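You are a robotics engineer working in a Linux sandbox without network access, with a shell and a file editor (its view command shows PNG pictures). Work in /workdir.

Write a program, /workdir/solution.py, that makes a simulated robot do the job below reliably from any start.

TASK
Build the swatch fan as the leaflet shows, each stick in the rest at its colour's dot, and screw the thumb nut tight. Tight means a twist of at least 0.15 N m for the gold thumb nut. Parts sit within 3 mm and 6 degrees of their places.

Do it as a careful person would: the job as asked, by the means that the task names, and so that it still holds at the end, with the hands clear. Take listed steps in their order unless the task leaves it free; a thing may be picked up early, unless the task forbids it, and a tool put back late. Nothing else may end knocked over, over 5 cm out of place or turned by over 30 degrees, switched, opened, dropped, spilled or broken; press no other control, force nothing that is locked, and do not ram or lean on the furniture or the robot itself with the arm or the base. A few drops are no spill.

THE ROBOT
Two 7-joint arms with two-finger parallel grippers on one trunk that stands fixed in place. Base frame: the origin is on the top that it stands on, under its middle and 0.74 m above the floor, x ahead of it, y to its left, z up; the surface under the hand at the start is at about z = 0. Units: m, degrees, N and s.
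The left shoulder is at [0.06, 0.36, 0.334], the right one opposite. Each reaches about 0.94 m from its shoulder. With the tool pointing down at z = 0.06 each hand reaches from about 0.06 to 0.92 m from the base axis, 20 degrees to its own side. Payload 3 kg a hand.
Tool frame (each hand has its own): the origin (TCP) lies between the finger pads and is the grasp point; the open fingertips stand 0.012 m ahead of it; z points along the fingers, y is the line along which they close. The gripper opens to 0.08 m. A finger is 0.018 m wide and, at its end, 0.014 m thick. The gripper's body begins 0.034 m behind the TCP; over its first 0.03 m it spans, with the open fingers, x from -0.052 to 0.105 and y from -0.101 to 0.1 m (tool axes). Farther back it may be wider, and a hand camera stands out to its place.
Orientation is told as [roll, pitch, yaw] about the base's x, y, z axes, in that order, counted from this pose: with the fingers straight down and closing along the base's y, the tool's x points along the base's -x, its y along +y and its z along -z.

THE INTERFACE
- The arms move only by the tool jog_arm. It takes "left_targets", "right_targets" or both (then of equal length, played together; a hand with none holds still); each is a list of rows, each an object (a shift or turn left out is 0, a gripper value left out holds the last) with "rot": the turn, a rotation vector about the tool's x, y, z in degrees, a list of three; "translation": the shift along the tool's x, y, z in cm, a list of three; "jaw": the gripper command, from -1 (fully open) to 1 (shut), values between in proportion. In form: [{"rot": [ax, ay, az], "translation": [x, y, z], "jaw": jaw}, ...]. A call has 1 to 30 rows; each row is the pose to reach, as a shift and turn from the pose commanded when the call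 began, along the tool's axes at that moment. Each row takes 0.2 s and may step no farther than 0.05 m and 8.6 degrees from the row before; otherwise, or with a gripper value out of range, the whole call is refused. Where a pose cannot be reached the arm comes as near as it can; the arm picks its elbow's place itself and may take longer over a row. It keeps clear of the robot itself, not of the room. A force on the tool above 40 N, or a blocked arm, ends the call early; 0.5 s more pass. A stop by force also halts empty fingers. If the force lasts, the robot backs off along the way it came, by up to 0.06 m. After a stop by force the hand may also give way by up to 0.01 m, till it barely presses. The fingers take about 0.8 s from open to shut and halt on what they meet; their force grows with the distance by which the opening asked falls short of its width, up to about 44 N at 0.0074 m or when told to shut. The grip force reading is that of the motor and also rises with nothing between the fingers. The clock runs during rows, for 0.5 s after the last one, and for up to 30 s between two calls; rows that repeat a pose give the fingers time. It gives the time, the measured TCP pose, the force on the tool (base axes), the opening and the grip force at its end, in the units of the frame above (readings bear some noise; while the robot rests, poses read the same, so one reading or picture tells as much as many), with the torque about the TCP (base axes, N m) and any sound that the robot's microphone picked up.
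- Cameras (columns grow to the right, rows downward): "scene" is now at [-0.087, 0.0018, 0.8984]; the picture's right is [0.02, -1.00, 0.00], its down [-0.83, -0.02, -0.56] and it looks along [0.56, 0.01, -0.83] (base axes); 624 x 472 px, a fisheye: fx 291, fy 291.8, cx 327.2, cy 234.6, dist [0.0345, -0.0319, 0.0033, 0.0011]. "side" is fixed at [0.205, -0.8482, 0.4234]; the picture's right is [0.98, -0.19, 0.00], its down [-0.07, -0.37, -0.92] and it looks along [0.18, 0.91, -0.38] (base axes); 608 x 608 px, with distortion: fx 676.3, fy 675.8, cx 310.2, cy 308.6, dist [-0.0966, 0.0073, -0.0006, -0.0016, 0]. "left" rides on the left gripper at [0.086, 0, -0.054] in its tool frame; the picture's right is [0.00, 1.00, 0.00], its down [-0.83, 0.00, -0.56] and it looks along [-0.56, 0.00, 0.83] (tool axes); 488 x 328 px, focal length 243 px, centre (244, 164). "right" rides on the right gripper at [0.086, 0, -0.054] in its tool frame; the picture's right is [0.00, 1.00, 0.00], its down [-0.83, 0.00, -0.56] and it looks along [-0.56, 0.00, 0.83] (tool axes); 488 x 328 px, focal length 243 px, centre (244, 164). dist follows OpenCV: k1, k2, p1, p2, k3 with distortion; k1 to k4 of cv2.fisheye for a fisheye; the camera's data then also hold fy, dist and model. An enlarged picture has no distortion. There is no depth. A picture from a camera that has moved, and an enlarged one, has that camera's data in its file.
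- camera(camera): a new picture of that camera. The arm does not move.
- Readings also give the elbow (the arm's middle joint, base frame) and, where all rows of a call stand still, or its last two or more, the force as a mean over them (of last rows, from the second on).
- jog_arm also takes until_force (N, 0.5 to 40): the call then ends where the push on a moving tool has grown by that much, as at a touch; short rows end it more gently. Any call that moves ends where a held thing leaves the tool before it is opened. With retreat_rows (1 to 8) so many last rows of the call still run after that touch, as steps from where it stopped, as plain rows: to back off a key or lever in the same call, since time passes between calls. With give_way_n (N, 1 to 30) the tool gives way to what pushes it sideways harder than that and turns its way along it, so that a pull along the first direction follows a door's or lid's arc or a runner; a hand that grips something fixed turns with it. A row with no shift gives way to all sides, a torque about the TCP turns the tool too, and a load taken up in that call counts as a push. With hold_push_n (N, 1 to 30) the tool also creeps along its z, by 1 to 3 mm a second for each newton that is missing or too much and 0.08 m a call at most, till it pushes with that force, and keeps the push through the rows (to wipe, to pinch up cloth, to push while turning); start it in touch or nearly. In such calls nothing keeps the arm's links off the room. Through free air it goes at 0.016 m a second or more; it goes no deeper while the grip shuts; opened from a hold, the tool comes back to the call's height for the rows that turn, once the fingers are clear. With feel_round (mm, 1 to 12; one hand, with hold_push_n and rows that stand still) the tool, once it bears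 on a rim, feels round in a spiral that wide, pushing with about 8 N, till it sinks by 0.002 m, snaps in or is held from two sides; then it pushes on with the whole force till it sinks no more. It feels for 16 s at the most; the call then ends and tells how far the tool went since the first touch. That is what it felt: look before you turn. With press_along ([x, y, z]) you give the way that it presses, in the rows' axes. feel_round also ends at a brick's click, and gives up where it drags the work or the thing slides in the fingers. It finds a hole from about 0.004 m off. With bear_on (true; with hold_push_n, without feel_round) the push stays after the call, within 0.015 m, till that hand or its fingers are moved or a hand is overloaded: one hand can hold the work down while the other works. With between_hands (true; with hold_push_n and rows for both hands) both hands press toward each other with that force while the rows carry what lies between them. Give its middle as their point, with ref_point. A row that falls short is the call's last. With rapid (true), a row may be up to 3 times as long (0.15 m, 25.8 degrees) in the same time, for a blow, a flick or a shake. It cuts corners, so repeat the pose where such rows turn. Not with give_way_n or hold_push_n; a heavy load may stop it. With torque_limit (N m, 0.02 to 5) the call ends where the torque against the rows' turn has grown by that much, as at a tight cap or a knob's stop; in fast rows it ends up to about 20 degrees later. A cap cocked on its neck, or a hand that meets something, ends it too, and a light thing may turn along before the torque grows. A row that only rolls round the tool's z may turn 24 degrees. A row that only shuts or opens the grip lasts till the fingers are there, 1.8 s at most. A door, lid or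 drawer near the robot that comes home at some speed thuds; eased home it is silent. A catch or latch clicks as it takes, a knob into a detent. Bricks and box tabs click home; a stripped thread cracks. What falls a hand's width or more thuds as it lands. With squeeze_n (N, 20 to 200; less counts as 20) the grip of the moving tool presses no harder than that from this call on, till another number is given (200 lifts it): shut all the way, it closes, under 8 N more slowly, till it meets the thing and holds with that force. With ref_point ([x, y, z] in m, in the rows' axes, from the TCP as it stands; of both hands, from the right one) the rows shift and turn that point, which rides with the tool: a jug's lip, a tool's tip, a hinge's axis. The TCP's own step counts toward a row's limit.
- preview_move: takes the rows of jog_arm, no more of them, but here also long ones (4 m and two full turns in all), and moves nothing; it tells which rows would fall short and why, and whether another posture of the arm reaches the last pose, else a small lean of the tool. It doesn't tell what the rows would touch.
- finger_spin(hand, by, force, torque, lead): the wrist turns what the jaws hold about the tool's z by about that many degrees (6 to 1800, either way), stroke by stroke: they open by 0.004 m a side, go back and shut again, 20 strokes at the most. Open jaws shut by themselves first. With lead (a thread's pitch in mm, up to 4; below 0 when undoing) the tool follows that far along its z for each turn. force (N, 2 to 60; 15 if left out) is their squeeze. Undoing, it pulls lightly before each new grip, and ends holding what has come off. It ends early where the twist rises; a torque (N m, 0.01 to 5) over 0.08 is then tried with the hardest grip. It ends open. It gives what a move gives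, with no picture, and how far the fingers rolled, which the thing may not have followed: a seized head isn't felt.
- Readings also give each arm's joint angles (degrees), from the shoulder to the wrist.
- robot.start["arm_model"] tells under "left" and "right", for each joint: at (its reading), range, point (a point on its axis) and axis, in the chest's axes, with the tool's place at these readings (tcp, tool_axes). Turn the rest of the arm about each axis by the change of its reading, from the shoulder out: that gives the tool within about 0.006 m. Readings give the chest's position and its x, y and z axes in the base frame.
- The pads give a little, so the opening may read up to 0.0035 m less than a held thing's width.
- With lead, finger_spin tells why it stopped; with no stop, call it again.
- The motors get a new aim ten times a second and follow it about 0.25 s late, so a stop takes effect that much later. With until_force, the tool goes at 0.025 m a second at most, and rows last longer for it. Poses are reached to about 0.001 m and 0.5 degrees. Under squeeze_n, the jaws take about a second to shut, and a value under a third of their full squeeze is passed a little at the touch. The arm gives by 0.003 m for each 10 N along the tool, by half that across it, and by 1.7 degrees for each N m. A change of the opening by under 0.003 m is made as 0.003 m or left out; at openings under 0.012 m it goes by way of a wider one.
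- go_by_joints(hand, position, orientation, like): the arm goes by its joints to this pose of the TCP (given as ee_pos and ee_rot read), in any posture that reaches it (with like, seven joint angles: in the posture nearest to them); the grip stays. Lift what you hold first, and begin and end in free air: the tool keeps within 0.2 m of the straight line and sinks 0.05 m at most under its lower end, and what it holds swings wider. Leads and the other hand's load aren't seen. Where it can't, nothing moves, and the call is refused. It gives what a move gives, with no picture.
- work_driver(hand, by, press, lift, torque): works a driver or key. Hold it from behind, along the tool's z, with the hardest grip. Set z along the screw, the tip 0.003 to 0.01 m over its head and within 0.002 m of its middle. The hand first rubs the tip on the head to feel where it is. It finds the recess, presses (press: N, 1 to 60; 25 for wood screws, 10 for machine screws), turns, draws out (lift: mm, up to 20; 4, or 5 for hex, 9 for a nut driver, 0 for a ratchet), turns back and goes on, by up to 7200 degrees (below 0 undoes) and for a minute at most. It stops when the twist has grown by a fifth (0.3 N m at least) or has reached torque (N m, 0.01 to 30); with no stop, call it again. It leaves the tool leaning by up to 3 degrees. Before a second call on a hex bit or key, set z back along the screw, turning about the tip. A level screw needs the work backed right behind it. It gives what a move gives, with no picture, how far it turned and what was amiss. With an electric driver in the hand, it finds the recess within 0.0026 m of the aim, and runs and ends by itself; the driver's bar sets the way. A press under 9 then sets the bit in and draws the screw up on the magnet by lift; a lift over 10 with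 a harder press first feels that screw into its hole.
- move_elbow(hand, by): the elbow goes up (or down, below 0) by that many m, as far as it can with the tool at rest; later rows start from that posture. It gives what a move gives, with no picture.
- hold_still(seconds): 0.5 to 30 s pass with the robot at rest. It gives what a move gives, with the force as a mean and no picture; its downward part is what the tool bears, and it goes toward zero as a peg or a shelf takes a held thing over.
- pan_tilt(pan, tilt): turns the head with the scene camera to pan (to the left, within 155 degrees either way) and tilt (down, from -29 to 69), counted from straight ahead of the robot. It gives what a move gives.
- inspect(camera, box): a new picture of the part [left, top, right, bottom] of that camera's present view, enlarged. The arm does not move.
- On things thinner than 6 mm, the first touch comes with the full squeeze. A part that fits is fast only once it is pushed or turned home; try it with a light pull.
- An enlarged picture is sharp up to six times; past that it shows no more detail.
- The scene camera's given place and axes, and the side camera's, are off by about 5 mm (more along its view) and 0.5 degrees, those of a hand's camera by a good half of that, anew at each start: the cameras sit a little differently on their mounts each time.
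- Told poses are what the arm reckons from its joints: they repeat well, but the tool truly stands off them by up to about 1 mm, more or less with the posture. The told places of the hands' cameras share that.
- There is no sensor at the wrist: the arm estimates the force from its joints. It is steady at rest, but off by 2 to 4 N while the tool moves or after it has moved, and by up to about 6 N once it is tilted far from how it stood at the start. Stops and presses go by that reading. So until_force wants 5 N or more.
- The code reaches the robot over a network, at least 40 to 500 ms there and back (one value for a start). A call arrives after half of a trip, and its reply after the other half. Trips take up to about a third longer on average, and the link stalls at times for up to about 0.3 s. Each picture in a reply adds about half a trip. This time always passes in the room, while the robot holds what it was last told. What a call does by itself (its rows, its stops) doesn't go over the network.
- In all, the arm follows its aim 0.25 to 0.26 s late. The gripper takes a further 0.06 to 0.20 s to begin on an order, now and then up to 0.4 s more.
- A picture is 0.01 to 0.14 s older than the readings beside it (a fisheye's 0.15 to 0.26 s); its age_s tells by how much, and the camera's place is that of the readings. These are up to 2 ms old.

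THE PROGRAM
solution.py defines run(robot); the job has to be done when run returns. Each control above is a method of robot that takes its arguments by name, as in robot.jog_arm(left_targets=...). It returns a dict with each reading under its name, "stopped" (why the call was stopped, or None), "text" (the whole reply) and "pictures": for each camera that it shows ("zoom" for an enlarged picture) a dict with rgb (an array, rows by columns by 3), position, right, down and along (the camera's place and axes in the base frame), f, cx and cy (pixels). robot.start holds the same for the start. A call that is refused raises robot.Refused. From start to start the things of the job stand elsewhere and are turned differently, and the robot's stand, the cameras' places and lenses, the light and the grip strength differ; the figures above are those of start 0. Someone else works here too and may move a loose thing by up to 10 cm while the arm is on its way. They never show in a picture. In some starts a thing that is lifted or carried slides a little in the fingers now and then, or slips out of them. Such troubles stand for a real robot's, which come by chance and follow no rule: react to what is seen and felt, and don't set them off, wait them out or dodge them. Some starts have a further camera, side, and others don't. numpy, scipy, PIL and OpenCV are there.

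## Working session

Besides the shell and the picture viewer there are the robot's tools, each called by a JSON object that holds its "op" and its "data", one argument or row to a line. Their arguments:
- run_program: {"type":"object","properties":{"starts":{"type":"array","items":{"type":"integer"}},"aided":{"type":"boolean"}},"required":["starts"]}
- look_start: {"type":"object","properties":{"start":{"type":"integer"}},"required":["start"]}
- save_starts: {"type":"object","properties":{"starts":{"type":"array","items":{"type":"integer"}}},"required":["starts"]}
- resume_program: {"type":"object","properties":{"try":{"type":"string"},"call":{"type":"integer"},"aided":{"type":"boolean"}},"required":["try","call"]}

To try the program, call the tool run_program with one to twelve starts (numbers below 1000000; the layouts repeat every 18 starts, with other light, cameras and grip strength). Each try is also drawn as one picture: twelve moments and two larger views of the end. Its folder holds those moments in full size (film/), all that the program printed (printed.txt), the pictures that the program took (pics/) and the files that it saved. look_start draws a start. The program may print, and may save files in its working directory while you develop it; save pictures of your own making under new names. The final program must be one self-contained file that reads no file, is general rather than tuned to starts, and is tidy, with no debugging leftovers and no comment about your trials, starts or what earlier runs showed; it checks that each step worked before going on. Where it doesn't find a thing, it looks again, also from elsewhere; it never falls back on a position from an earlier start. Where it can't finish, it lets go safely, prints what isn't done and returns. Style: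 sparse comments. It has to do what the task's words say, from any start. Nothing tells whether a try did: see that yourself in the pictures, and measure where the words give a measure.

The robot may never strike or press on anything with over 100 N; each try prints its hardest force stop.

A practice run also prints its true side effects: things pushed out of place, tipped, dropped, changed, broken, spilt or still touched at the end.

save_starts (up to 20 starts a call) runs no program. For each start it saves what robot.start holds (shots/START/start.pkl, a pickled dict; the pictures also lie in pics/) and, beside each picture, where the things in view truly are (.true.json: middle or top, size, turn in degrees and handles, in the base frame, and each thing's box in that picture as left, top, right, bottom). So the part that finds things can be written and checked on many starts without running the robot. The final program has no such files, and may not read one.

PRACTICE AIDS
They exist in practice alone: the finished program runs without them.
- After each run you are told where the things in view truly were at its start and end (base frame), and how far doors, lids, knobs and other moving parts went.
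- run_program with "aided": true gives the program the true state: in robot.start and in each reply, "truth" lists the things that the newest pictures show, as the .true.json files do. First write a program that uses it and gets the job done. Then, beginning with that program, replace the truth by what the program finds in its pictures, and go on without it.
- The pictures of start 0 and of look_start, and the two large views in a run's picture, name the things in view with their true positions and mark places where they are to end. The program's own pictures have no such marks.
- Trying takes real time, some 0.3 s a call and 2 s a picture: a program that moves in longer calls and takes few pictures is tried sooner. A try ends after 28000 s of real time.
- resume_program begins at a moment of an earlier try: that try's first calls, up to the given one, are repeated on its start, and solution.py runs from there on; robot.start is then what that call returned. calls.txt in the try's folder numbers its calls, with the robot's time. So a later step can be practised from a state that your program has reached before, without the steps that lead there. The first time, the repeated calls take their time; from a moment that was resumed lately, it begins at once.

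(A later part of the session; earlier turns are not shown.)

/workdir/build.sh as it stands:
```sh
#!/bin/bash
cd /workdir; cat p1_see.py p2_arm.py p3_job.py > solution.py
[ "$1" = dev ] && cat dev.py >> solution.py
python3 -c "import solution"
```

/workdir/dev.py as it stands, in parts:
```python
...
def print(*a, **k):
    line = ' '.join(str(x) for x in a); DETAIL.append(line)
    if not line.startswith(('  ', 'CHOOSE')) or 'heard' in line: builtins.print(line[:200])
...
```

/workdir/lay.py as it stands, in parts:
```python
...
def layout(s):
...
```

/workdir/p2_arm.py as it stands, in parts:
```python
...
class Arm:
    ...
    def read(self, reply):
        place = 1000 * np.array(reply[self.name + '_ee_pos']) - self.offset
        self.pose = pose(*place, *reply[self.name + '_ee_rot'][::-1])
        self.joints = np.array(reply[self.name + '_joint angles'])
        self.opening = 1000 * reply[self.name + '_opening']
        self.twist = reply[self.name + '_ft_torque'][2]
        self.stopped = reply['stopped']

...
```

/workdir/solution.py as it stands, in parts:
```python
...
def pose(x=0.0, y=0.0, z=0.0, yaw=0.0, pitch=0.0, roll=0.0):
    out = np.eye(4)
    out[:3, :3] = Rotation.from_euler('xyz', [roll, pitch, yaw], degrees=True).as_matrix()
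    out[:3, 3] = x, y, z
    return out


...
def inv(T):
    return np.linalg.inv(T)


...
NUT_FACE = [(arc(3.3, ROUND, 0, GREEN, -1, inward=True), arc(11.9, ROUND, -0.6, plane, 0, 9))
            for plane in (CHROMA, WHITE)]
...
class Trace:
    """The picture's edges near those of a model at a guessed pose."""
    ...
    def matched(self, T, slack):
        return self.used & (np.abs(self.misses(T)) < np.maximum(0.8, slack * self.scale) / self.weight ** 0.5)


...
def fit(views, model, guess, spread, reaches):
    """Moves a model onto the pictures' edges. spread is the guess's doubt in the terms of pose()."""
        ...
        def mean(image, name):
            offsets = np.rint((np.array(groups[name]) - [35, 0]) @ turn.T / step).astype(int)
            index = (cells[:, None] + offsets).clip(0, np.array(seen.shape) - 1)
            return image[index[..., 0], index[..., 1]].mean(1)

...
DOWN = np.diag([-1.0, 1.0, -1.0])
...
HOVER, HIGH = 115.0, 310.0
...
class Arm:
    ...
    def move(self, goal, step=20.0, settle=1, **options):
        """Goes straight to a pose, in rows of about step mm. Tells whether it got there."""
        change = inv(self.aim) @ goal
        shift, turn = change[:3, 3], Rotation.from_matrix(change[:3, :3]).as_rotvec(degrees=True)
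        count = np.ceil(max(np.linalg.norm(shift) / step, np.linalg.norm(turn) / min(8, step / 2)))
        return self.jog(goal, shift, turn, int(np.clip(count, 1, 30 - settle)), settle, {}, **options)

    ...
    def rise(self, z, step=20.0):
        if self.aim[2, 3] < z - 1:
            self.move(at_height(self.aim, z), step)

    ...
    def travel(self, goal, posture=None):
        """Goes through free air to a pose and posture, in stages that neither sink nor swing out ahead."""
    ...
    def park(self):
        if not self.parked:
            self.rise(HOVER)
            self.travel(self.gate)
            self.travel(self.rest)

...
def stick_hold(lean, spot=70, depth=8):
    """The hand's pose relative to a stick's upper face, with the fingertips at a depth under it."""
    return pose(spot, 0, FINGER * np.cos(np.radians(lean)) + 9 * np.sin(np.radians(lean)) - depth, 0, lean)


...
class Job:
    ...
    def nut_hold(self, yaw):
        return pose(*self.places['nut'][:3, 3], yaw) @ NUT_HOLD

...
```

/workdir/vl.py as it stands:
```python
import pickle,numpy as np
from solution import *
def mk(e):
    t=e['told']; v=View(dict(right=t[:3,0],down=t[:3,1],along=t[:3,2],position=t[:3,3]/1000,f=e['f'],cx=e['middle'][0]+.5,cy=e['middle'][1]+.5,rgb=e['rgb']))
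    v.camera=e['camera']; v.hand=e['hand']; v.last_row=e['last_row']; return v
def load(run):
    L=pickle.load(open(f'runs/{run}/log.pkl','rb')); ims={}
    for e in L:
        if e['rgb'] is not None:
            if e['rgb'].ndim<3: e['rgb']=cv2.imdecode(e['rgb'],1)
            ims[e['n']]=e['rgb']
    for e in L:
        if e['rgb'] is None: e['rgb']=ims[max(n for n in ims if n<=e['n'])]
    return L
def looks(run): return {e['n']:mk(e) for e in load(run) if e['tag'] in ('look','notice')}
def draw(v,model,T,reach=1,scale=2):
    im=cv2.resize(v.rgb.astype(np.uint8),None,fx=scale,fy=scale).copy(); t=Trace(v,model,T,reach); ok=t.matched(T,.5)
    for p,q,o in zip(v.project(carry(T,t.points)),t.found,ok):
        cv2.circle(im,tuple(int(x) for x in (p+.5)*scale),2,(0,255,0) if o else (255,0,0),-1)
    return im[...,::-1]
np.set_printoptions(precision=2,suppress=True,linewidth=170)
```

{"op": "run_program", "data": {
  "starts": [117,118,119,120,121,122,123,124,125]
}}

```text
start 117: the program ran to its end; ended at 650 s after 414 calls; force stops 0; side effects: none; picture: runs/043_start117/film.png
truly, at the start (base frame, m): swatch stand middle [0.228, 0.038, 0.028], turned -14.0 degrees; purple display stick middle [0.31, 0.253, 0.019], turned -92.0 degrees; blue display stick middle [0.276, -0.247, 0.019], turned -92.0 degrees; teal display stick middle [0.274, -0.289, 0.019], turned -92.0 degrees; green display stick middle [0.313, 0.337, 0.019], turned -92.0 degrees; yellow display stick middle [0.308, 0.211, 0.019], turned -92.0 degrees; orange display stick middle [0.277, -0.205, 0.019], turned -92.0 degrees; red display stick middle [0.311, 0.295, 0.019], turned -92.0 degrees; gold thumb nut middle [0.268, -0.331, 0.015], turned 88.0 degrees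; swatch fan leaflet middle [0.565, 0.033, 0.133], turned -83.0 degrees; parts board middle [0.276, -0.268, 0.009], turned -92.0 degrees
truly, at the end (base frame, m): swatch stand middle [0.227, 0.038, 0.028], turned -14.0 degrees; purple display stick middle [0.162, 0.015, 0.026], turned 61.0 degrees; blue display stick middle [0.179, 0.034, 0.029], turned 36.0 degrees; teal display stick middle [0.202, 0.045, 0.032], turned 12.0 degrees; green display stick middle [0.229, 0.044, 0.035], turned -14.0 degrees; yellow display stick middle [0.252, 0.033, 0.038], turned -39.0 degrees; orange display stick middle [0.268, 0.013, 0.041], turned -64.0 degrees; red display stick middle [0.273, -0.013, 0.044], turned -90.0 degrees; gold thumb nut middle [0.214, -0.014, 0.052], turned 153.0 degrees; purple towel middle [0.368, 0.514, 0.023], its own corners [[0.29, 0.578, 0.003], [0.362, 0.461, 0.002], [0.479, 0.457, 0.003], [0.334, 0.596, 0.011]], 25% lying open; swatch fan leaflet middle [0.565, 0.033, 0.133], turned -83.0 degrees; parts board middle [0.311, 0.274, 0.009], turned -92.0 degrees; parts board middle [0.276, -0.268, 0.009], turned -92.0 degrees
nut: the nut is not where it was
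The fan is built and the nut is tight.
END t 649.8 calls 414

start 118: the program ran to its end; ended at 764 s after 427 calls; force stops 0; side effects: none; picture: runs/043_start118/film.png
truly, at the start (base frame, m): swatch stand middle [0.229, 0.016, 0.028], turned 9.0 degrees; purple display stick middle [0.253, 0.23, 0.019], turned -93.0 degrees; blue display stick middle [0.26, -0.236, 0.019], turned -92.0 degrees; teal display stick middle [0.258, -0.278, 0.019], turned -92.0 degrees; green display stick middle [0.258, 0.314, 0.019], turned -93.0 degrees; yellow display stick middle [0.251, 0.189, 0.019], turned -93.0 degrees; orange display stick middle [0.261, -0.194, 0.019], turned -92.0 degrees; red display stick middle [0.256, 0.272, 0.019], turned -93.0 degrees; gold thumb nut middle [0.23, -0.321, 0.015], turned 44.0 degrees; swatch fan leaflet middle [0.518, 0.033, 0.133], turned -96.0 degrees; parts board middle [0.26, -0.257, 0.009], turned -92.0 degrees
truly, at the end (base frame, m): swatch stand middle [0.227, 0.017, 0.028], turned 9.0 degrees; purple display stick middle [0.178, -0.03, 0.026], turned 85.0 degrees; blue display stick middle [0.185, -0.006, 0.029], turned 60.0 degrees; teal display stick middle [0.202, 0.013, 0.032], turned 35.0 degrees; green display stick middle [0.226, 0.023, 0.035], turned 10.0 degrees; yellow display stick middle [0.251, 0.021, 0.038], turned -15.0 degrees; orange display stick middle [0.275, 0.009, 0.041], turned -41.0 degrees; red display stick middle [0.29, -0.012, 0.044], turned -66.0 degrees; gold thumb nut middle [0.236, -0.036, 0.052], turned -133.0 degrees; swatch fan leaflet middle [0.518, 0.033, 0.133], turned -96.0 degrees; purple towel middle [0.318, 0.514, 0.023], its own corners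 [[0.24, 0.578, 0.003], [0.312, 0.461, 0.002], [0.429, 0.457, 0.003], [0.284, 0.596, 0.011]], 25% lying open
The fan is built and the nut is tight.
END t 763.7 calls 427

start 119: the program ran to its end; ended at 718 s after 441 calls; force stops 0; side effects: none; picture: runs/043_start119/film.png
truly, at the start (base frame, m): swatch stand middle [0.294, -0.046, 0.028], turned -86.0 degrees; purple display stick middle [0.301, 0.213, 0.019], turned -92.0 degrees; blue display stick middle [0.305, -0.283, 0.019], turned -87.0 degrees; teal display stick middle [0.307, -0.325, 0.019], turned -87.0 degrees; green display stick middle [0.304, 0.297, 0.019], turned -92.0 degrees; yellow display stick middle [0.3, 0.171, 0.019], turned -92.0 degrees; orange display stick middle [0.303, -0.241, 0.019], turned -87.0 degrees; red display stick middle [0.303, 0.255, 0.019], turned -92.0 degrees; gold thumb nut middle [0.267, -0.37, 0.015], turned -162.0 degrees; swatch fan leaflet middle [0.573, -0.06, 0.133], turned -75.0 degrees; parts board middle [0.303, 0.234, 0.009], turned -92.0 degrees; parts board middle [0.307, -0.304, 0.009], turned -87.0 degrees
truly, at the end (base frame, m): swatch stand middle [0.293, -0.047, 0.028], turned -87.0 degrees; purple display stick middle [0.252, 0.009, 0.026], turned -12.0 degrees; blue display stick middle [0.276, -0.002, 0.029], turned -37.0 degrees; teal display stick middle [0.292, -0.022, 0.032], turned -62.0 degrees; green display stick middle [0.299, -0.046, 0.035], turned -87.0 degrees; yellow display stick middle [0.295, -0.071, 0.038], turned -112.0 degrees; orange display stick middle [0.281, -0.093, 0.041], turned -137.0 degrees; red display stick middle [0.258, -0.106, 0.044], turned -162.0 degrees; gold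 thumb nut middle [0.24, -0.05, 0.052], turned -121.0 degrees; purple towel middle [0.368, 0.464, 0.023], its own corners [[0.29, 0.528, 0.003], [0.362, 0.411, 0.002], [0.479, 0.407, 0.003], [0.334, 0.546, 0.011]], 25% lying open; swatch fan leaflet middle [0.573, -0.06, 0.133], turned -75.0 degrees; parts board middle [0.307, -0.304, 0.009], turned -87.0 degrees; parts board middle [0.303, 0.234, 0.009], turned -92.0 degrees
The fan is built and the nut is tight.
END t 718.0 calls 441

start 120: the program ran to its end; ended at 927 s after 457 calls; force stops 0; side effects: none; picture: runs/043_start120/film.png
truly, at the start (base frame, m): swatch stand middle [0.295, 0.003, 0.028], turned -81.0 degrees; purple display stick middle [0.335, 0.256, 0.019], turned -94.0 degrees; blue display stick middle [0.275, -0.239, 0.019], turned -91.0 degrees; teal display stick middle [0.274, -0.281, 0.019], turned -91.0 degrees; green display stick middle [0.341, 0.34, 0.019], turned -94.0 degrees; yellow display stick middle [0.332, 0.214, 0.019], turned -94.0 degrees; orange display stick middle [0.276, -0.197, 0.019], turned -91.0 degrees; red display stick middle [0.338, 0.298, 0.019], turned -94.0 degrees; gold thumb nut middle [0.269, -0.322, 0.015], turned 89.0 degrees; swatch fan leaflet middle [0.569, 0.123, 0.133], turned -83.0 degrees; parts board middle [0.275, -0.26, 0.009], turned -91.0 degrees; parts board middle [0.337, 0.277, 0.009], turned -94.0 degrees
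truly, at the end (base frame, m): swatch stand middle [0.294, 0.004, 0.028], turned -81.0 degrees; purple display stick middle [0.247, 0.055, 0.026], turned -6.0 degrees; blue display stick middle [0.272, 0.047, 0.029], turned -31.0 degrees; teal display stick middle [0.291, 0.03, 0.032], turned -56.0 degrees; green display stick middle [0.301, 0.006, 0.035], turned -81.0 degrees; yellow display stick middle [0.299, -0.02, 0.038], turned -106.0 degrees; orange display stick middle [0.287, -0.043, 0.041], turned -131.0 degrees; red display stick middle [0.266, -0.058, 0.044], turned -157.0 degrees; gold thumb nut middle [0.242, -0.004, 0.052], turned -50.0 degrees; swatch fan leaflet middle [0.569, 0.123, 0.133], turned -83.0 degrees; purple towel middle [0.368, 0.514, 0.023], its own corners [[0.29, 0.578, 0.003], [0.362, 0.461, 0.002], [0.479, 0.457, 0.003], [0.333, 0.596, 0.011]], 25% lying open; parts board middle [0.337, 0.277, 0.009], turned -94.0 degrees; parts board middle [0.275, -0.26, 0.009], turned -91.0 degrees
nut: the nut is not seen on the post
The fan is built and the nut is tight.
END t 926.8 calls 457

start 121: the program ran to its end; ended at 799 s after 398 calls; force stops 0; side effects: none; picture: runs/043_start121/film.png
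truly, at the start (base frame, m): swatch stand middle [0.326, -0.03, 0.028], turned -90.0 degrees; purple display stick middle [0.315, 0.205, 0.019], turned -87.0 degrees; blue display stick middle [0.323, -0.288, 0.019], turned -86.0 degrees; teal display stick middle [0.326, -0.33, 0.019], turned -86.0 degrees; green display stick middle [0.311, 0.289, 0.019], turned -87.0 degrees; yellow display stick middle [0.317, 0.163, 0.019], turned -87.0 degrees; orange display stick middle [0.32, -0.246, 0.019], turned -86.0 degrees; red display stick middle [0.313, 0.247, 0.019], turned -87.0 degrees; gold thumb nut middle [0.325, -0.372, 0.015], turned 94.0 degrees; swatch fan leaflet middle [0.594, -0.104, 0.133], turned -98.0 degrees; parts board middle [0.315, 0.226, 0.009], turned -87.0 degrees; parts board middle [0.325, -0.309, 0.009], turned -86.0 degrees
truly, at the end (base frame, m): swatch stand middle [0.325, -0.029, 0.028], turned -90.0 degrees; purple display stick middle [0.287, 0.029, 0.026], turned -15.0 degrees; blue display stick middle [0.309, 0.017, 0.029], turned -40.0 degrees; teal display stick middle [0.326, -0.003, 0.032], turned -65.0 degrees; green display stick middle [0.331, -0.029, 0.035], turned -90.0 degrees; yellow display stick middle [0.326, -0.054, 0.038], turned -115.0 degrees; orange display stick middle [0.31, -0.075, 0.041], turned -140.0 degrees; red display stick middle [0.287, -0.087, 0.044], turned -165.0 degrees; gold thumb nut middle [0.272, -0.029, 0.052], turned -137.0 degrees; swatch fan leaflet middle [0.594, -0.104, 0.133], turned -98.0 degrees; purple towel middle [0.368, 0.464, 0.023], its own corners [[0.29, 0.528, 0.003], [0.362, 0.411, 0.002], [0.479, 0.407, 0.003], [0.334, 0.546, 0.011]], 25% lying open; parts board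 middle [0.325, -0.309, 0.009], turned -86.0 degrees; parts board middle [0.315, 0.226, 0.009], turned -87.0 degrees
The fan is built and the nut is tight.
END t 798.5 calls 398

start 122: the program ran to its end; ended at 764 s after 387 calls; force stops 0; side effects: none; picture: runs/043_start122/film.png
truly, at the start (base frame, m): swatch stand middle [0.274, -0.047, 0.028], turned -98.0 degrees; purple display stick middle [0.249, 0.21, 0.019], turned -98.0 degrees; blue display stick middle [0.241, -0.292, 0.019], turned -86.0 degrees; teal display stick middle [0.245, -0.334, 0.019], turned -86.0 degrees; green display stick middle [0.261, 0.293, 0.019], turned -98.0 degrees; yellow display stick middle [0.243, 0.168, 0.019], turned -98.0 degrees; orange display stick middle [0.238, -0.25, 0.019], turned -86.0 degrees; red display stick middle [0.255, 0.251, 0.019], turned -98.0 degrees; gold thumb nut middle [0.244, -0.376, 0.015], turned 94.0 degrees; swatch fan leaflet middle [0.54, -0.098, 0.133], turned -80.0 degrees; parts board middle [0.244, -0.313, 0.009], turned -86.0 degrees
truly, at the end (base frame, m): swatch stand middle [0.273, -0.047, 0.028], turned -98.0 degrees; purple display stick middle [0.243, 0.016, 0.026], turned -23.0 degrees; blue display stick middle [0.266, 0.0, 0.029], turned -48.0 degrees; teal display stick middle [0.278, -0.021, 0.032], turned -72.0 degrees; green display stick middle [0.28, -0.047, 0.035], turned -97.0 degrees; yellow display stick middle [0.271, -0.071, 0.038], turned -123.0 degrees; orange display stick middle [0.253, -0.089, 0.041], turned -147.0 degrees; red display stick middle [0.228, -0.099, 0.044], turned -173.0 degrees; gold thumb nut middle [0.193, -0.371, 0.015], turned 103.0 degrees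; swatch fan leaflet middle [0.54, -0.098, 0.133], turned -80.0 degrees; purple towel middle [0.318, 0.464, 0.023], its own corners [[0.24, 0.528, 0.003], [0.312, 0.411, 0.002], [0.429, 0.407, 0.003], [0.284, 0.546, 0.011]], 25% lying open
nut: the left arm did not get to its goal
nut: the left arm did not get to its goal
nut: the nut is not where it was
nut: the left arm did not get to its goal
nut: the left arm did not get to its goal
nut: the left arm did not get to its goal
nut: the left arm did not get to its goal
nut: the left arm did not get to its goal
nut: the left arm did not get to its goal
nut: the left arm did not get to its goal
nut: the left arm did not get to its goal
nut: the left arm did not get to its goal
nut: the left arm did not get to its goal
nut: the left arm did not get to its goal
Not done: the nut is not in place, nor what comes after it.
END t 764.1 calls 387

start 123: the program ran to its end; ended at 1171 s after 643 calls; force stops 0; side effects: none; picture: runs/043_start123/film.png
truly, at the start (base frame, m): swatch stand middle [0.271, 0.003, 0.028], turned -92.0 degrees; purple display stick middle [0.26, 0.26, 0.019], turned -84.0 degrees; blue display stick middle [0.267, -0.243, 0.019], turned -91.0 degrees; teal display stick middle [0.266, -0.285, 0.019], turned -91.0 degrees; green display stick middle [0.251, 0.343, 0.019], turned -84.0 degrees; yellow display stick middle [0.264, 0.218, 0.019], turned -84.0 degrees; orange display stick middle [0.268, -0.201, 0.019], turned -91.0 degrees; red display stick middle [0.255, 0.301, 0.019], turned -84.0 degrees; gold thumb nut middle [0.261, -0.327, 0.015], turned 89.0 degrees; swatch fan leaflet middle [0.548, 0.003, 0.133], turned -85.0 degrees; parts board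 middle [0.267, -0.264, 0.009], turned -91.0 degrees; parts board middle [0.258, 0.28, 0.009], turned -84.0 degrees
truly, at the end (base frame, m): swatch stand middle [0.271, 0.003, 0.028], turned -92.0 degrees; purple display stick middle [0.236, 0.062, 0.026], turned -17.0 degrees; blue display stick middle [0.258, 0.05, 0.029], turned -42.0 degrees; teal display stick middle [0.273, 0.029, 0.032], turned -67.0 degrees; green display stick middle [0.278, 0.004, 0.035], turned -92.0 degrees; yellow display stick middle [0.272, -0.021, 0.038], turned -117.0 degrees; orange display stick middle [0.255, -0.042, 0.041], turned -143.0 degrees; red display stick middle [0.231, -0.052, 0.044], turned -168.0 degrees; gold thumb nut middle [0.218, 0.005, 0.052], turned -146.0 degrees; purple towel middle [0.318, 0.514, 0.023], its own corners [[0.24, 0.578, 0.003], [0.312, 0.461, 0.002], [0.429, 0.457, 0.003], [0.283, 0.596, 0.011]], 25% lying open; swatch fan leaflet middle [0.548, 0.003, 0.133], turned -85.0 degrees
blue stick: the right hand did not get to its goal
red stick: the stick is not seen in the fingers
nut: the nut is not seen in the fingers
The fan is built and the nut is tight.
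END t 1170.5 calls 643

start 124: the program ran to its end; ended at 684 s after 424 calls; force stops 0; side effects: none; picture: runs/043_start124/film.png
truly, at the start (base frame, m): swatch stand middle [0.247, -0.062, 0.028], turned 165.0 degrees; purple display stick middle [0.341, 0.202, 0.019], turned -81.0 degrees; blue display stick middle [0.307, -0.292, 0.019], turned -97.0 degrees; teal display stick middle [0.301, -0.334, 0.019], turned -97.0 degrees; green display stick middle [0.329, 0.285, 0.019], turned -81.0 degrees; yellow display stick middle [0.348, 0.16, 0.019], turned -81.0 degrees; orange display stick middle [0.312, -0.251, 0.019], turned -97.0 degrees; red display stick middle [0.335, 0.243, 0.019], turned -81.0 degrees; gold thumb nut middle [0.292, -0.375, 0.015], turned 83.0 degrees; swatch fan leaflet middle [0.55, -0.121, 0.133], turned -89.0 degrees; parts board middle [0.305, -0.313, 0.009], turned -97.0 degrees; parts board middle [0.339, 0.222, 0.009], turned -81.0 degrees
truly, at the end (base frame, m): swatch stand middle [0.247, -0.061, 0.028], turned 166.0 degrees; purple display stick middle [0.312, -0.038, 0.026], turned -119.0 degrees; blue display stick middle [0.295, -0.058, 0.029], turned -145.0 degrees; teal display stick middle [0.271, -0.068, 0.032], turned -170.0 degrees; green display stick middle [0.246, -0.068, 0.035], turned 166.0 degrees; yellow display stick middle [0.223, -0.055, 0.038], turned 140.0 degrees; orange display stick middle [0.207, -0.036, 0.041], turned 115.0 degrees; red display stick middle [0.201, -0.01, 0.044], turned 90.0 degrees; gold thumb nut middle [0.26, -0.01, 0.052], turned 84.0 degrees; swatch fan leaflet middle [0.55, -0.121, 0.133], turned -89.0 degrees; purple towel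 middle [0.368, 0.464, 0.023], its own corners [[0.29, 0.528, 0.003], [0.362, 0.411, 0.002], [0.479, 0.407, 0.003], [0.334, 0.546, 0.011]], 25% lying open; parts board middle [0.305, -0.313, 0.009], turned -97.0 degrees; parts board middle [0.339, 0.222, 0.009], turned -81.0 degrees
The fan is built and the nut is tight.
END t 684.0 calls 424

start 125: the program ran to its end; ended at 732 s after 452 calls; force stops 0; side effects: none; picture: runs/043_start125/film.png
truly, at the start (base frame, m): swatch stand middle [0.228, 0.006, 0.028], turned -155.0 degrees; purple display stick middle [0.318, 0.248, 0.019], turned -103.0 degrees; blue display stick middle [0.28, -0.235, 0.019], turned -88.0 degrees; teal display stick middle [0.281, -0.277, 0.019], turned -88.0 degrees; green display stick middle [0.337, 0.33, 0.019], turned -103.0 degrees; yellow display stick middle [0.309, 0.208, 0.019], turned -103.0 degrees; orange display stick middle [0.278, -0.193, 0.019], turned -88.0 degrees; red display stick middle [0.327, 0.289, 0.019], turned -103.0 degrees; gold thumb nut middle [0.279, -0.319, 0.015], turned 92.0 degrees; swatch fan leaflet middle [0.58, 0.063, 0.133], turned -81.0 degrees; parts board middle [0.323, 0.269, 0.009], turned -103.0 degrees; parts board middle [0.281, -0.256, 0.009], turned -88.0 degrees
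truly, at the end (base frame, m): swatch stand middle [0.228, 0.007, 0.028], turned -155.0 degrees; purple display stick middle [0.264, 0.066, 0.026], turned -80.0 degrees; blue display stick middle [0.263, 0.041, 0.029], turned -105.0 degrees; teal display stick middle [0.252, 0.017, 0.032], turned -130.0 degrees; green display stick middle [0.231, 0.001, 0.035], turned -155.0 degrees; yellow display stick middle [0.205, -0.004, 0.038], turned 179.0 degrees; orange display stick middle [0.181, 0.001, 0.041], turned 155.0 degrees; red display stick middle [0.16, 0.018, 0.044], turned 129.0 degrees; gold thumb nut middle [0.206, 0.055, 0.052], turned 166.0 degrees; swatch fan leaflet middle [0.58, 0.063, 0.133], turned -81.0 degrees; purple towel middle [0.368, 0.514, 0.023], its own corners [[0.29, 0.578, 0.003], [0.362, 0.461, 0.002], [0.479, 0.457, 0.003], [0.334, 0.596, 0.011]], 25% lying open; parts board middle [0.323, 0.269, 0.009], turned -103.0 degrees; parts board middle [0.281, -0.256, 0.009], turned -88.0 degrees
The fan is built and the nut is tight.
END t 732.2 calls 452
```

```bash
cd /workdir; sed -n "$(grep -n 'CHOOSE nut' runs/043_start122/detail.txt | head -1 | cut -d: -f1),\$p" runs/043_start122/detail.txt | grep -v "twist" | cut -c1-420 | head -40; echo; grep -B8 -A8 "not seen" runs/043_start120/detail.txt | cut -c1-160; echo;  grep -B4 -A3 "^nut:\|stick:" runs/043_start123/detail.txt | cut -c1-230
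```

```text
CHOOSE nut left 300 {'l30': 6.1, 'l120': 0.2, 'l150': 0.2, 'l180': 0.2, 'l210': 0.2, 'l300': 0.2}
  # 280 go_by_joints REFUSED it found no way there; nothing moved
  # SHORT 281 left [ 241.79 -259.47  115.    -72.24   14.67    4.06] [ 241.76 -251.95  114.2   -72.8    15.4     3.8 ] [ 42.4  47.9  40.5  90.1 -33.7  71.3  20.1]
  # 282 go_by_joints REFUSED it found no way there; nothing moved
  # SHORT 283 left [ 253. -381.  115.  -60.    0.    0.] [ 241.76 -251.85  114.4   -72.8    15.3     3.8 ] [ 42.4  47.9  40.5  90.2 -33.6  71.2  20.1]
nut: the left arm did not get to its goal
CHOOSE nut left 210 {'l30': 6.1, 'l120': 0.2, 'l150': 0.2, 'l180': 0.2, 'l210': 0.2, 'l300': 0.2}
  # 285 go_by_joints REFUSED it found no way there; nothing moved
  # SHORT 286 left [ 253. -381.  115. -150.    0.    0.] [ 241.76 -251.85  114.4   -72.8    15.3     3.8 ] [ 42.4  47.9  40.5  90.2 -33.6  71.2  20.1]
nut: the left arm did not get to its goal
CHOOSE nut left 120 {'l30': 6.1, 'l120': 0.2, 'l150': 0.2, 'l180': 0.2, 'l210': 0.2, 'l300': 0.2}
  # 288 go_by_joints REFUSED it found no way there; nothing moved
  # 290 go_by_joints REFUSED it found no way there; nothing moved
   nut 293 [ 244.48 -375.79   20.68] in hand [  8.29   4.63 -94.7 ] 
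nut: the nut is not where it was
  # 297 go_by_joints REFUSED it found no way there; nothing moved
  # SHORT 298 left [ 205.15 -320.17  150.04  162.62    5.99   -8.05] [ 243.96 -375.65  115.    120.1    -0.1    -0.2 ] [  39.7   76.9   69.4   65.5  -69.2   77.6 -139.3]
   notice 305 {'purple': [221, -41, 67], 'yellow': [220, -39, -33], 'stand': [221, -40, -8], 'red': [221, -39, -83], 'green': [220, -40, -8], 'teal': [221, -41, 17], 'orange': [222, -39, -58], 'blue': [222, -41, 42]}
   notice 306 {'purple': [221, -41, 67], 'yellow': [220, -39, -33], 'stand': [221, -40, -8], 'red': [221, -39, -83], 'green': [220, -40, -8], 'teal': [221, -41, 17], 'orange': [222, -39, -58], 'blue': [222, -41, 42]}
   notice 307 {'purple': [221, -41, 67], 'yellow': [220, -39, -33], 'stand': [221, -40, -8], 'red': [221, -39, -83], 'green': [220, -40, -8], 'teal': [221, -41, 17], 'orange': [222, -39, -58], 'blue': [222, -41, 42]}
   notice 308 {'purple': [221, -41, 67], 'yellow': [220, -39, -33], 'stand': [221, -40, -8], 'red': [221, -39, -83], 'green': [220, -40, -8], 'teal': [221, -41, 17], 'orange': [222, -39, -58], 'blue': [222, -41, 42]}
   notice 312 {'purple': [221, -41, 67], 'yellow': [220, -39, -33], 'stand': [221, -40, -8], 'red': [221, -39, -83], 'green': [220, -40, -8], 'teal': [221, -41, 17], 'orange': [222, -39, -58], 'blue': [222, -41, 42]}
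   notice 315 {'purple': [221, -41, 67], 'yellow': [220, -39, -33], 'stand': [221, -40, -8], 'red': [221, -39, -83], 'green': [220, -40, -8], 'teal': [221, -41, 17], 'orange': [222, -39, -58], 'blue': [222, -41, 42]}
   notice 324 {'purple': [221, -41, 67], 'yellow': [220, -39, -33], 'stand': [221, -40, -8], 'red': [221, -39, -83], 'green': [220, -40, -8], 'teal': [221, -41, 17], 'orange': [222, -39, -58], 'blue': [222, -41, 42]}
   notice 333 {'purple': [221, -41, 67], 'yellow': [220, -39, -33], 'stand': [221, -40, -8], 'red': [221, -39, -83], 'green': [220, -40, -8], 'teal': [221, -41, 17], 'orange': [222, -39, -58], 'blue': [222, -41, 42]}
   notice 336 {'purple': [221, -41, 67], 'yellow': [220, -39, -33], 'stand': [221, -40, -8], 'red': [221, -39, -83], 'green': [220, -40, -8], 'teal': [221, -41, 17], 'orange': [222, -39, -58], 'blue': [222, -41, 42]}
   notice 345 {'purple': [221, -41, 67], 'yellow': [220, -39, -33], 'stand': [221, -40, -8], 'red': [221, -39, -83], 'green': [220, -40, -8], 'teal': [221, -41, 17], 'orange': [222, -39, -58], 'blue': [222, -41, 42], 'nut': [193, -370, 0]}
CHOOSE nut left 210 {}
  # 347 go_by_joints REFUSED it found no way there; nothing moved
  # SHORT 348 left [ 172.1  -299.33  115.   -177.72    2.83  -10.11] [ 206.66 -286.05  138.   -178.3     2.     -7.3 ] [ 25.4  77.2  81.2  89.1 -75.7  89.1 -65.7]
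  # 349 go_by_joints REFUSED it found no way there; nothing moved
  # SHORT 350 left [ 193. -370.  115. -150.    0.    0.] [ 206.86 -287.95  137.8  -177.8     1.9    -7.3 ] [ 25.8  77.2  81.1  88.5 -75.6  89.1 -65.4]
nut: the left arm did not get to its goal
CHOOSE nut left 210 {}
  # 352 go_by_joints REFUSED it found no way there; nothing moved
  # SHORT 353 left [ 193. -370.  115. -150.    0.    0.] [ 206.96 -287.95  137.8  -177.7     1.9    -7.2 ] [ 25.8  77.2  81.1  88.6 -75.6  89.1 -65.4]
nut: the left arm did not get to its goal
CHOOSE nut left 210 {}
  # 355 go_by_joints REFUSED it found no way there; nothing moved
  # SHORT 356 left [ 193. -370.  115. -150.    0.    0.] [ 206.96 -287.95  137.8  -177.7     1.9    -7.2 ] [ 25.8  77.2  81.1  88.6 -75.6  89.1 -65.4]

   held nut 297 [-0.21  0.46 -1.18] [ 0.38  0.06 64.22]
   twist 298 0.03
   strokes left 2.0 (np.float64(-17.05828509926576), 200)
   strokes right 2.0 (np.float64(216.09520485329747), 200)
CHOOSE strokes left {'left': 2.0, 'right': 2.5}
   twist 300 0.0
   stand 302 [242.14  -3.52  -0.32   8.76]
   nut on post 306 None
nut: the nut is not seen on the post
   strokes left 2.0 (np.float64(-16.67731331057408), 200)
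   strokes right 2.0 (np.float64(216.92110988657896), 200)
CHOOSE strokes right {'left': 2.0, 'right': 2.5}
   twist 308 -0.06
   stand 317 [243.01  -3.63  -0.07   8.6 ]
   nut on post 321 [-0.3   0.04 64.17]
   twist 326 0.03
   nut on post 328 [ 0.43  0.05 63.94]

   stick 59 [ 207.91 -242.23   20.58   -1.07    1.04    0.33]
   stick 61 [ 207.87 -242.49   20.2    -1.03    0.56    0.05]
   stick 63 [ 207.69 -242.68   20.05   -1.08    0.33   -0.23]
  # 65 jog_arm right 106.8 [0.2779, -0.2434, 0.0622] [0.2, 29.8, -0.9]  F [0.4, 2.3, -1.6] 0.0 17.9 stopped in row 7 (right hand): the held thing left the tool; the commanded pose is now the measured one
blue stick: the right hand did not get to its goal
   stand 76 [222.32  -0.61  -8.66  -1.71]
   stand 78 [214.17   0.66  -8.28  -1.77]
   stand 80 [222.31  -0.38  -8.73  -1.67]
--
  # 306 jog_arm right 503.0 [0.2658, 0.3017, 0.1002] [-0.1, 22.1, 5.8]  F [-0.2, 1.5, -3.0] 0.0 18.5 stopped in row 3 (right hand): the held thing left the tool; the commanded pose is now the measured one
  # POSTURE 307 right [ 54.  39.   6.  99. -15.  42.   6.] [ 64.  30.   8. 113. -18.  38.  20.]
  # POSTURE 308 right [ 45.  29.   7. 117. -47.  21. -41.] [ 62.  19.   5. 132. -54.  23. -18.]
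  # POSTURE 309 right [ 36.  20.   7. 136. -79.   0. -88.] [ 20.  16.  36. 144. -97.  11. -64.]
red stick: the stick is not seen in the fingers
   notice 320 {'yellow': [218, 4, -27], 'orange': [218, 7, -52], 'stand': [218, 7, -2], 'green': [218, 4, -2], 'purple': [219, 4, 73], 'teal': [217, 6, 23], 'nut': [251, -316, 0], 'blue': [218, 6, 48]}
   notice 321 {'yellow': [218, 4, -27], 'orange': [218, 7, -52], 'stand': [218, 7, -2], 'green': [218, 4, -2], 'purple': [219, 4, 73], 'teal': [217, 6, 23], 'nut': [251, -316, 0], 'blue': [218, 6, 48], 'red': [195, 301, 6]}
   notice 322 {'yellow': [218, 4, -27], 'orange': [218, 7, -52], 'stand': [218, 7, -2], 'green': [218, 4, -2], 'purple': [219, 4, 73], 'teal': [217, 6, 23], 'nut': [251, -316, 0], 'blue': [218, 6, 48], 'red': [195, 301, 6]}
--
   pinch 404 24.400000000000002 25.2
   held nut 405 [-2.65 -0.07  0.59] [  41.06 -331.86   61.14]
  # 406 jog_arm left 686.2 [0.262, -0.3273, 0.1158] [0.0, 0.0, -29.8]  F [0.9, 0.5, 0.9] 0.0 18.7 stopped in row 4 (left hand): the held thing left the tool; the commanded pose is now the measured one
   stand 410 [219.3    6.54  -0.11  -1.68]
nut: the nut is not seen in the fingers
   strokes left 2.0 (np.float64(-19.52325930279116), 200)
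   strokes right 2.0 (np.float64(220.5211937659868), 200)
CHOOSE strokes left {'left': 2.0, 'right': 2.5}
```

```bash
cd /workdir && cat > an46.py <<'E'
import glob,re,os,numpy as np
from lay import *
for s in range(18):
    L=layout(s); print(s,'nut',L['nut'][:2,3].round(),'r',round(np.hypot(*(L['nut'][:2,3]-[60,-360]))),'orange eye',L['orange'][:2,3].round(), end=' | ')
    for d in sorted(glob.glob('runs/0*_start*')):
        n=int(d.split('start')[1])
        if n%18!=s or not os.path.exists(d+'/detail.txt'): continue
        t=open(d+'/detail.txt').read()
        if 'RECOVERED' in t: continue
        t=t.split('TEST DROP nut')[0]
        t=re.split(r'held nut',t)[0]
        m=re.findall(r'^   nut \d+ \[(.*?)\]',t,re.M)
        if m:
            p=np.array(m[-1].split(),float); dd=p[:2]-L['nut'][:2,3]
            print(d[5:8],n,dd.round() if np.hypot(*dd)>8 else '-',end='; ')
    print()
E
python3 an46.py; cat lay.py
```

```text
0 nut [ 291. -368.] r 231 orange eye [ 242. -240.]
018 0 -
040 108 -

1 nut [ 291. -273.] r 247 orange eye [ 229. -150.]
023 19 -
040 109 -

2 nut [ 305. -373.] r 245 orange eye [ 250. -247.]
023 20 -
034 2 -
040 110 -

3 nut [ 275. -381.] r 216 orange eye [ 226. -262.]
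014 3 [-10. 335.]
034 3 -
040 111 -

4 nut [ 300. -379.] r 241 orange eye [ 251. -251.]
040 112 -

5 nut [ 296. -216.] r 276 orange eye [240. -91.]
021 5 -
035 5 -
040 113 -

6 nut [ 265. -326.] r 208 orange eye [ 219. -197.]
018 6 -
035 6 -
040 114 -

7 nut [ 305. -223.] r 281 orange eye [250. -97.]
021 7 [64.  6.]
023 7 -
035 7 -
040 115 -

8 nut [ 261. -295.] r 211 orange eye [ 248. -161.]
023 26 -
034 8 -
040 116 -

9 nut [ 268. -331.] r 210 orange eye [ 218. -203.]
023 27 [-52.  13.]
034 9 -
043 117 [31.  3.]

10 nut [ 230. -321.] r 174 orange eye [ 202. -192.]
023 28 -
043 118 -

11 nut [ 267. -370.] r 207 orange eye [ 244. -244.]
043 119 -

12 nut [ 269. -322.] r 212 orange eye [ 217. -196.]
034 12 -
043 120 -

13 nut [ 325. -372.] r 265 orange eye [ 261. -250.]
034 13 -
043 121 -

14 nut [ 244. -376.] r 185 orange eye [ 179. -254.]
021 14 -
043 122 -

15 nut [ 261. -327.] r 204 orange eye [ 209. -200.]
021 15 -
035 15 -
043 123 -

16 nut [ 292. -375.] r 232 orange eye [ 253. -244.]
043 124 -

17 nut [ 279. -319.] r 223 orange eye [ 219. -195.]
023 35 -
043 125 -

import json,glob,pickle,numpy as np
from solution import *
np.set_printoptions(precision=2,suppress=True,linewidth=200)
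def layout(s):
    f=sorted(glob.glob(f'shots/{s}/pics/*.true.json')); out={}
    for g in f:
        T=json.load(open(g)); T=T if isinstance(T,list) else T.get('things',T)
        for t in T:
            n=t['name']; c=np.array(t['centre'])*1000
            if n=='swatch stand': out['stand']=pose(c[0],c[1],0,t['yaw']+90)@pose(-52.7)
            elif 'stick' in n: out[n.split()[0]]=pose(c[0],c[1],20,t['yaw']+90)@pose(-59.5)
            elif 'nut' in n: out['nut']=pose(c[0],c[1],22)
            elif 'leaflet' in n: out['leaflet']=pose(c[0],c[1],0,t['yaw']+90)
    return out
def chains(s):
    st=pickle.load(open(f'shots/{s}/start.pkl','rb')); return Chain(st,'left',1),Chain(st,'right',-1)
```

```bash
cd /workdir
cat > exp2.py <<'E'

def _run(robot):
    j = Job(robot)
    for arm in j.arms:
        arm.rise(HIGH); arm.move(arm.rest, 35)
    out = []
    def pv(arm, goal):
        ch = inv(arm.aim) @ goal
        row = dict(rot=(DOWN @ Rotation.from_matrix(ch[:3, :3]).as_rotvec(degrees=True)).tolist(), translation=(DOWN @ ch[:3, 3] / 10).tolist())
        return robot._r.preview_move(**{arm.name + '_targets': [row]})
    for arm in j.arms:
        arm.travel(pose(400, -300, 150, 180 if arm.side > 0 else 0) if arm.side < 0 else arm.gate)
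        if arm.side > 0: arm.travel(pose(360, -330, 130, 170))
        for x, yaw, lean in product((175, 193, 215), range(0, 360, 30), (0, 20, 40, -15)):
            r = pv(arm, pose(x, -371, 22, yaw) @ stick_hold(lean, 0, 11))
            out.append((arm.name, x, yaw, lean, {k: v for k, v in r.items() if k != 'pictures'}))
        arm.park()
    pickle.dump(out, open('pv.pkl', 'wb'))
    print(out[0][4]['text'][:600])
E
./build.sh dev; cat exp2.py >> solution.py
```

```text
(no output)
```

{"op": "resume_program", "data": {
  "try": "043_start122",
  "call": 2
}}

```text
start 122: the program ran to its end; ended at 205 s after 310 calls; force stops 0; side effects: none; picture: runs/044_start122/film.png
truly, at the start (base frame, m): swatch stand middle [0.274, -0.047, 0.028], turned -98.0 degrees; purple display stick middle [0.249, 0.21, 0.019], turned -98.0 degrees; blue display stick middle [0.241, -0.292, 0.019], turned -86.0 degrees; teal display stick middle [0.245, -0.334, 0.019], turned -86.0 degrees; green display stick middle [0.261, 0.293, 0.019], turned -98.0 degrees; yellow display stick middle [0.243, 0.168, 0.019], turned -98.0 degrees; orange display stick middle [0.238, -0.25, 0.019], turned -86.0 degrees; red display stick middle [0.255, 0.251, 0.019], turned -98.0 degrees; gold thumb nut middle [0.244, -0.376, 0.015], turned 94.0 degrees; swatch fan leaflet middle [0.54, -0.098, 0.133], turned -80.0 degrees; parts board middle [0.244, -0.313, 0.009], turned -86.0 degrees
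truly, at the end (base frame, m): swatch stand middle [0.274, -0.047, 0.028], turned -98.0 degrees; purple display stick middle [0.249, 0.21, 0.019], turned -98.0 degrees; blue display stick middle [0.241, -0.292, 0.019], turned -86.0 degrees; teal display stick middle [0.245, -0.334, 0.019], turned -86.0 degrees; green display stick middle [0.261, 0.293, 0.019], turned -98.0 degrees; yellow display stick middle [0.243, 0.168, 0.019], turned -98.0 degrees; orange display stick middle [0.238, -0.25, 0.019], turned -86.0 degrees; red display stick middle [0.255, 0.251, 0.019], turned -98.0 degrees; gold thumb nut middle [0.244, -0.376, 0.015], turned 94.0 degrees; swatch fan leaflet middle [0.54, -0.098, 0.133], turned -80.0 degrees; purple towel middle [0.318, 0.464, 0.023], its own corners [[0.24, 0.528, 0.003], [0.312, 0.411, 0.002], [0.429, 0.407, 0.003], [0.284, 0.546, 0.011]], 25% lying open
left hand would fall short: row 1 (row 1: the arm would meet the robot's body; short by 0.104 m and 81.0 degrees; no clear posture reaches the last pose from here)
END t 204.5 calls 22
```

```bash
cd /workdir && python3 - <<'E'
import pickle,re
O=pickle.load(open('runs/044_start122/pv.pkl','rb'))
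print(O[0][4].keys())
from collections import Counter
print(Counter(re.sub(r'[-\d.]+','#',o[4]['text']) for o in O).most_common(20))
def code(t):
    if 'fall short' not in t: return 'OK '
    if 'no clear' in t or 'no posture' in t: return ' . '
    if 'lean' in t: return ' l '
    return 'ok '
for name in ('left','right'):
    for x in (175,193,215):
        print(name,x,' '.join(f'{y:3d}' for y in range(0,360,30)))
        for lean in (0,20,40,-15):
            print(f'{lean:8d}',' '.join(code(o[4]['text']) for o in O if o[:2]==(name,x) and o[3]==lean))
E
```

```text
dict_keys(['stopped', 'text', 'left hand would fall short'])
[("left hand would fall short: row # (row #: the arm would meet the robot's body; short by # m and # degrees; no clear posture reaches the last pose from here)", 70), ('right hand would fall short: row # (row #: joint # at its end (# is at the shoulder); short by # m and # degrees; no clear posture reaches the last pose from here)', 61), ("right hand would fall short: row # (row #: the arm would meet the robot's body; short by # m and # degrees; no clear posture reaches the last pose from here)", 39), ('left hand would fall short: row # (row #: the arm would meet the other arm; short by # m and # degrees; no clear posture reaches the last pose from here)', 37), ("right hand would fall short: row # (row #: the arm would meet the robot's body; short by # m and # degrees; no clear posture reaches the last pose from here; it does with the tool turned by [#, #, #] degrees about the base axes)", 25), ('every row is in reach', 9), ('right hand would fall short: row # (row #: joint # at its end (# is at the shoulder); short by # m and # degrees; no clear posture reaches the last pose from here; it does with the tool turned by [#, #, #] degrees about the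 base axes)', 9), ("left hand would fall short: row # (row #: the arm would meet the robot's body; short by # m and # degrees; no clear posture reaches the last pose from here; it does with the tool turned by [#, #, #] degrees about the base axes)", 8), ('left hand would fall short: row # (row #: the arm would meet the other arm; short by # m and # degrees; no clear posture reaches the last pose from here; it does with the tool turned by [#, #, #] degrees about the base axes)', 7), ('left hand would fall short: row # (row #: the arm is stretched; short by # m and # degrees; no clear posture reaches the last pose from here)', 6), ('left hand would fall short: row # (row #: joint #, # at its end (# is at the shoulder); short by # m and # degrees; no clear posture reaches the last pose from here; it does with the tool turned by [#, #, #] degrees about the base axes)', 4), ('left hand would fall short: row # (row #: joint #, # at its end (# is at the shoulder); short by # m and # degrees; no clear posture reaches the last pose from here)', 3), ("right hand would fall short: row # (row #: the arm would meet the robot's body; short by # m and # degrees; another posture of the arm reaches the last pose)", 3), ('left hand would fall short: row # (row #: joint # at its end (# is at the shoulder); short by # m and # degrees; no clear posture reaches the last pose from here)', 2), ('left hand would fall short: row # (row #: joint #, # at its end (# is at the shoulder); short by # m and # degrees; another posture of the arm reaches the last pose)', 2), ('right hand would fall short: row # (row #: joint # at its end (# is at the shoulder); short by # m and # degrees; another posture of the arm reaches the last pose)', 2), ('right hand would fall short: row # (row #: joint #, # at its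 end (# is at the shoulder); short by # m and # degrees; no clear posture reaches the last pose from here)', 1)]
left 175   0  30  60  90 120 150 180 210 240 270 300 330
       0  .   .   .   .   .   .   .   .   .   .   .   . 
      20  .   .   .   .   .   .   .   .   .   .   .   . 
      40  .   .   .   .   .   .   .   .   .   .   .   . 
     -15  .   .   .   .   .   .   .   .   .   .   .   . 
left 193   0  30  60  90 120 150 180 210 240 270 300 330
       0  .   .   .   .   .   .   .   .   .   .   .   . 
      20  .   .   .   .   .   .   .   .   .   .   .   . 
      40  .   .   .   .   .   .   .   .   .   .   .   . 
     -15  .   .   .   .   .   .   .   .   .   .   .   . 
left 215   0  30  60  90 120 150 180 210 240 270 300 330
       0  .   .   .   .   .   .  OK  OK   .   .   .   . 
      20  .   .   .   .   .   .   .   .   .   .   .   . 
      40 ok  ok   .   .   .   .   .   .   .   .   .   . 
     -15  .   .   .   .   .  OK  OK  OK   .   .   .   . 
right 175   0  30  60  90 120 150 180 210 240 270 300 330
       0  .   .   .   .   .   .   .   .   .   .   .   . 
      20  .   .   .   .   .   .   .   .   .   .   .   . 
      40  .   .   .   .   .   .   .   .   .   .   .   . 
     -15  .   .   .   .   .   .   .   .   .   .   .   . 
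right 193   0  30  60  90 120 150 180 210 240 270 300 330
       0  .   .   .   .   .   .   .   .   .   .   .   . 
      20  .   .   .   .   .   .   .   .   .   .   .   . 
      40  .   .   .   .   .   .   .   .   .   .   .   . 
     -15  .   .   .   .   .   .   .   .   .   .   .   . 
right 215   0  30  60  90 120 150 180 210 240 270 300 330
       0  .   .   .   .   .  ok  ok   .   .   .   .   . 
      20  .   .   .   .   .   .   .   .   .   .   .   . 
      40 OK  OK   .   .   .   .   .   .   .   .  OK  OK 
     -15  .   .   .   .   .  ok  ok  ok   .   .   .   . 
```

```bash
cd /workdir
./build.sh; cat > an47.py <<'E'
from vl import *
V=looks('043_start120')
vs=[V[304],V[306]]; ims=[]
g=pose(242.14,-3.52,62)
for views in (vs[:1],vs[1:],vs):
  for circles,knurl in NUT_FACE:
    sp=(.6,.6,2,0,0,0)
    T=fit(views,np.vstack([circles,knurl]),g,sp,(3,2))[0]
    T,inner=fit(views,circles,T,sp,(1,.6)); rim=Trace(views[-1],knurl,T,1.5)
    print(len(views),T[:3,3],inner.matched(T,.3).mean(),rim.matched(T,.9).mean())
for v in vs: ims.append(draw(v,np.vstack([circles,knurl]),T,1,1))
cv2.imwrite('a.png',np.hstack(ims))
E
python3 an47.py
cat > exp2.py <<'E'

def _run(robot):
    j = Job(robot)
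    for arm in j.arms:
        arm.rise(HIGH); arm.move(arm.rest, 35)
    out = []
    def pv(arm, goal):
        ch = inv(arm.aim) @ goal
        row = dict(rot=(DOWN @ Rotation.from_matrix(ch[:3, :3]).as_rotvec(degrees=True)).tolist(), translation=(DOWN @ ch[:3, 3] / 10).tolist())
        return robot._r.preview_move(**{arm.name + '_targets': [row]})
    for arm in j.arms[::-1]:
        arm.travel(arm.gate)
        arm.travel(pose(300, -350, 115, 0, 45))
        if arm.side < 0:
            for tilt in (35, 50):
                robot.pan_tilt(pan=-50, tilt=tilt); robot.inspect(camera='scene', box=[200, 200, 450, 420])
            if 'side' in robot.start['pictures']: robot.camera(camera='side')
        for x, yaw, lean, z in product((175, 184, 193, 204, 215, 230), (-20, 0, 20), (30, 40, 45, 50, 55, 60), (0, 85)):
            r = pv(arm, pose(x, -371, 22 + z, yaw) @ stick_hold(lean, 0, 7))
            out.append((arm.name, x, yaw, lean, z, r['text']))
        arm.park()
    pickle.dump(out, open('pv.pkl', 'wb'))
E
./build.sh dev; cat exp2.py >> solution.py
```

```text
1 [242.22  -3.37  63.92] 1.0 0.9555555555555556
1 [242.16  -3.35  63.97] 1.0 1.0
1 [241.66  -3.88  64.08] 1.0 0.8222222222222222
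1 [241.7   -3.91  64.13] 1.0 0.9777777777777777
2 [241.99  -3.33  64.11] 0.3111111111111111 0.8888888888888888
2 [241.99  -3.33  64.11] 0.3111111111111111 0.9111111111111111
```

{"op": "resume_program", "data": {
  "try": "043_start122",
  "call": 2
}}

```text
start 122: the program ran to its end; ended at 163 s after 242 calls; force stops 0; side effects: none; picture: runs/045_start122/film.png
truly, at the start (base frame, m): swatch stand middle [0.274, -0.047, 0.028], turned -98.0 degrees; purple display stick middle [0.249, 0.21, 0.019], turned -98.0 degrees; blue display stick middle [0.241, -0.292, 0.019], turned -86.0 degrees; teal display stick middle [0.245, -0.334, 0.019], turned -86.0 degrees; green display stick middle [0.261, 0.293, 0.019], turned -98.0 degrees; yellow display stick middle [0.243, 0.168, 0.019], turned -98.0 degrees; orange display stick middle [0.238, -0.25, 0.019], turned -86.0 degrees; red display stick middle [0.255, 0.251, 0.019], turned -98.0 degrees; gold thumb nut middle [0.244, -0.376, 0.015], turned 94.0 degrees; swatch fan leaflet middle [0.54, -0.098, 0.133], turned -80.0 degrees; parts board middle [0.244, -0.313, 0.009], turned -86.0 degrees
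truly, at the end (base frame, m): swatch stand middle [0.274, -0.047, 0.028], turned -98.0 degrees; purple display stick middle [0.249, 0.21, 0.019], turned -98.0 degrees; blue display stick middle [0.241, -0.292, 0.019], turned -86.0 degrees; teal display stick middle [0.245, -0.334, 0.019], turned -86.0 degrees; green display stick middle [0.261, 0.293, 0.019], turned -98.0 degrees; yellow display stick middle [0.243, 0.168, 0.019], turned -98.0 degrees; orange display stick middle [0.238, -0.25, 0.019], turned -86.0 degrees; red display stick middle [0.255, 0.251, 0.019], turned -98.0 degrees; gold thumb nut middle [0.244, -0.376, 0.015], turned 94.0 degrees; parts board middle [0.244, -0.313, 0.009], turned -86.0 degrees; swatch fan leaflet middle [0.54, -0.098, 0.133], turned -80.0 degrees
Traceback (most recent call last):
  File "solution.py", line 1510, in run
    try: _run(SPY)
         ~~~~^^^^^
  File "solution.py", line 1527, in _run
    arm.travel(pose(300, -350, 115, 0, 45))
  
END t 162.9 calls 26
```

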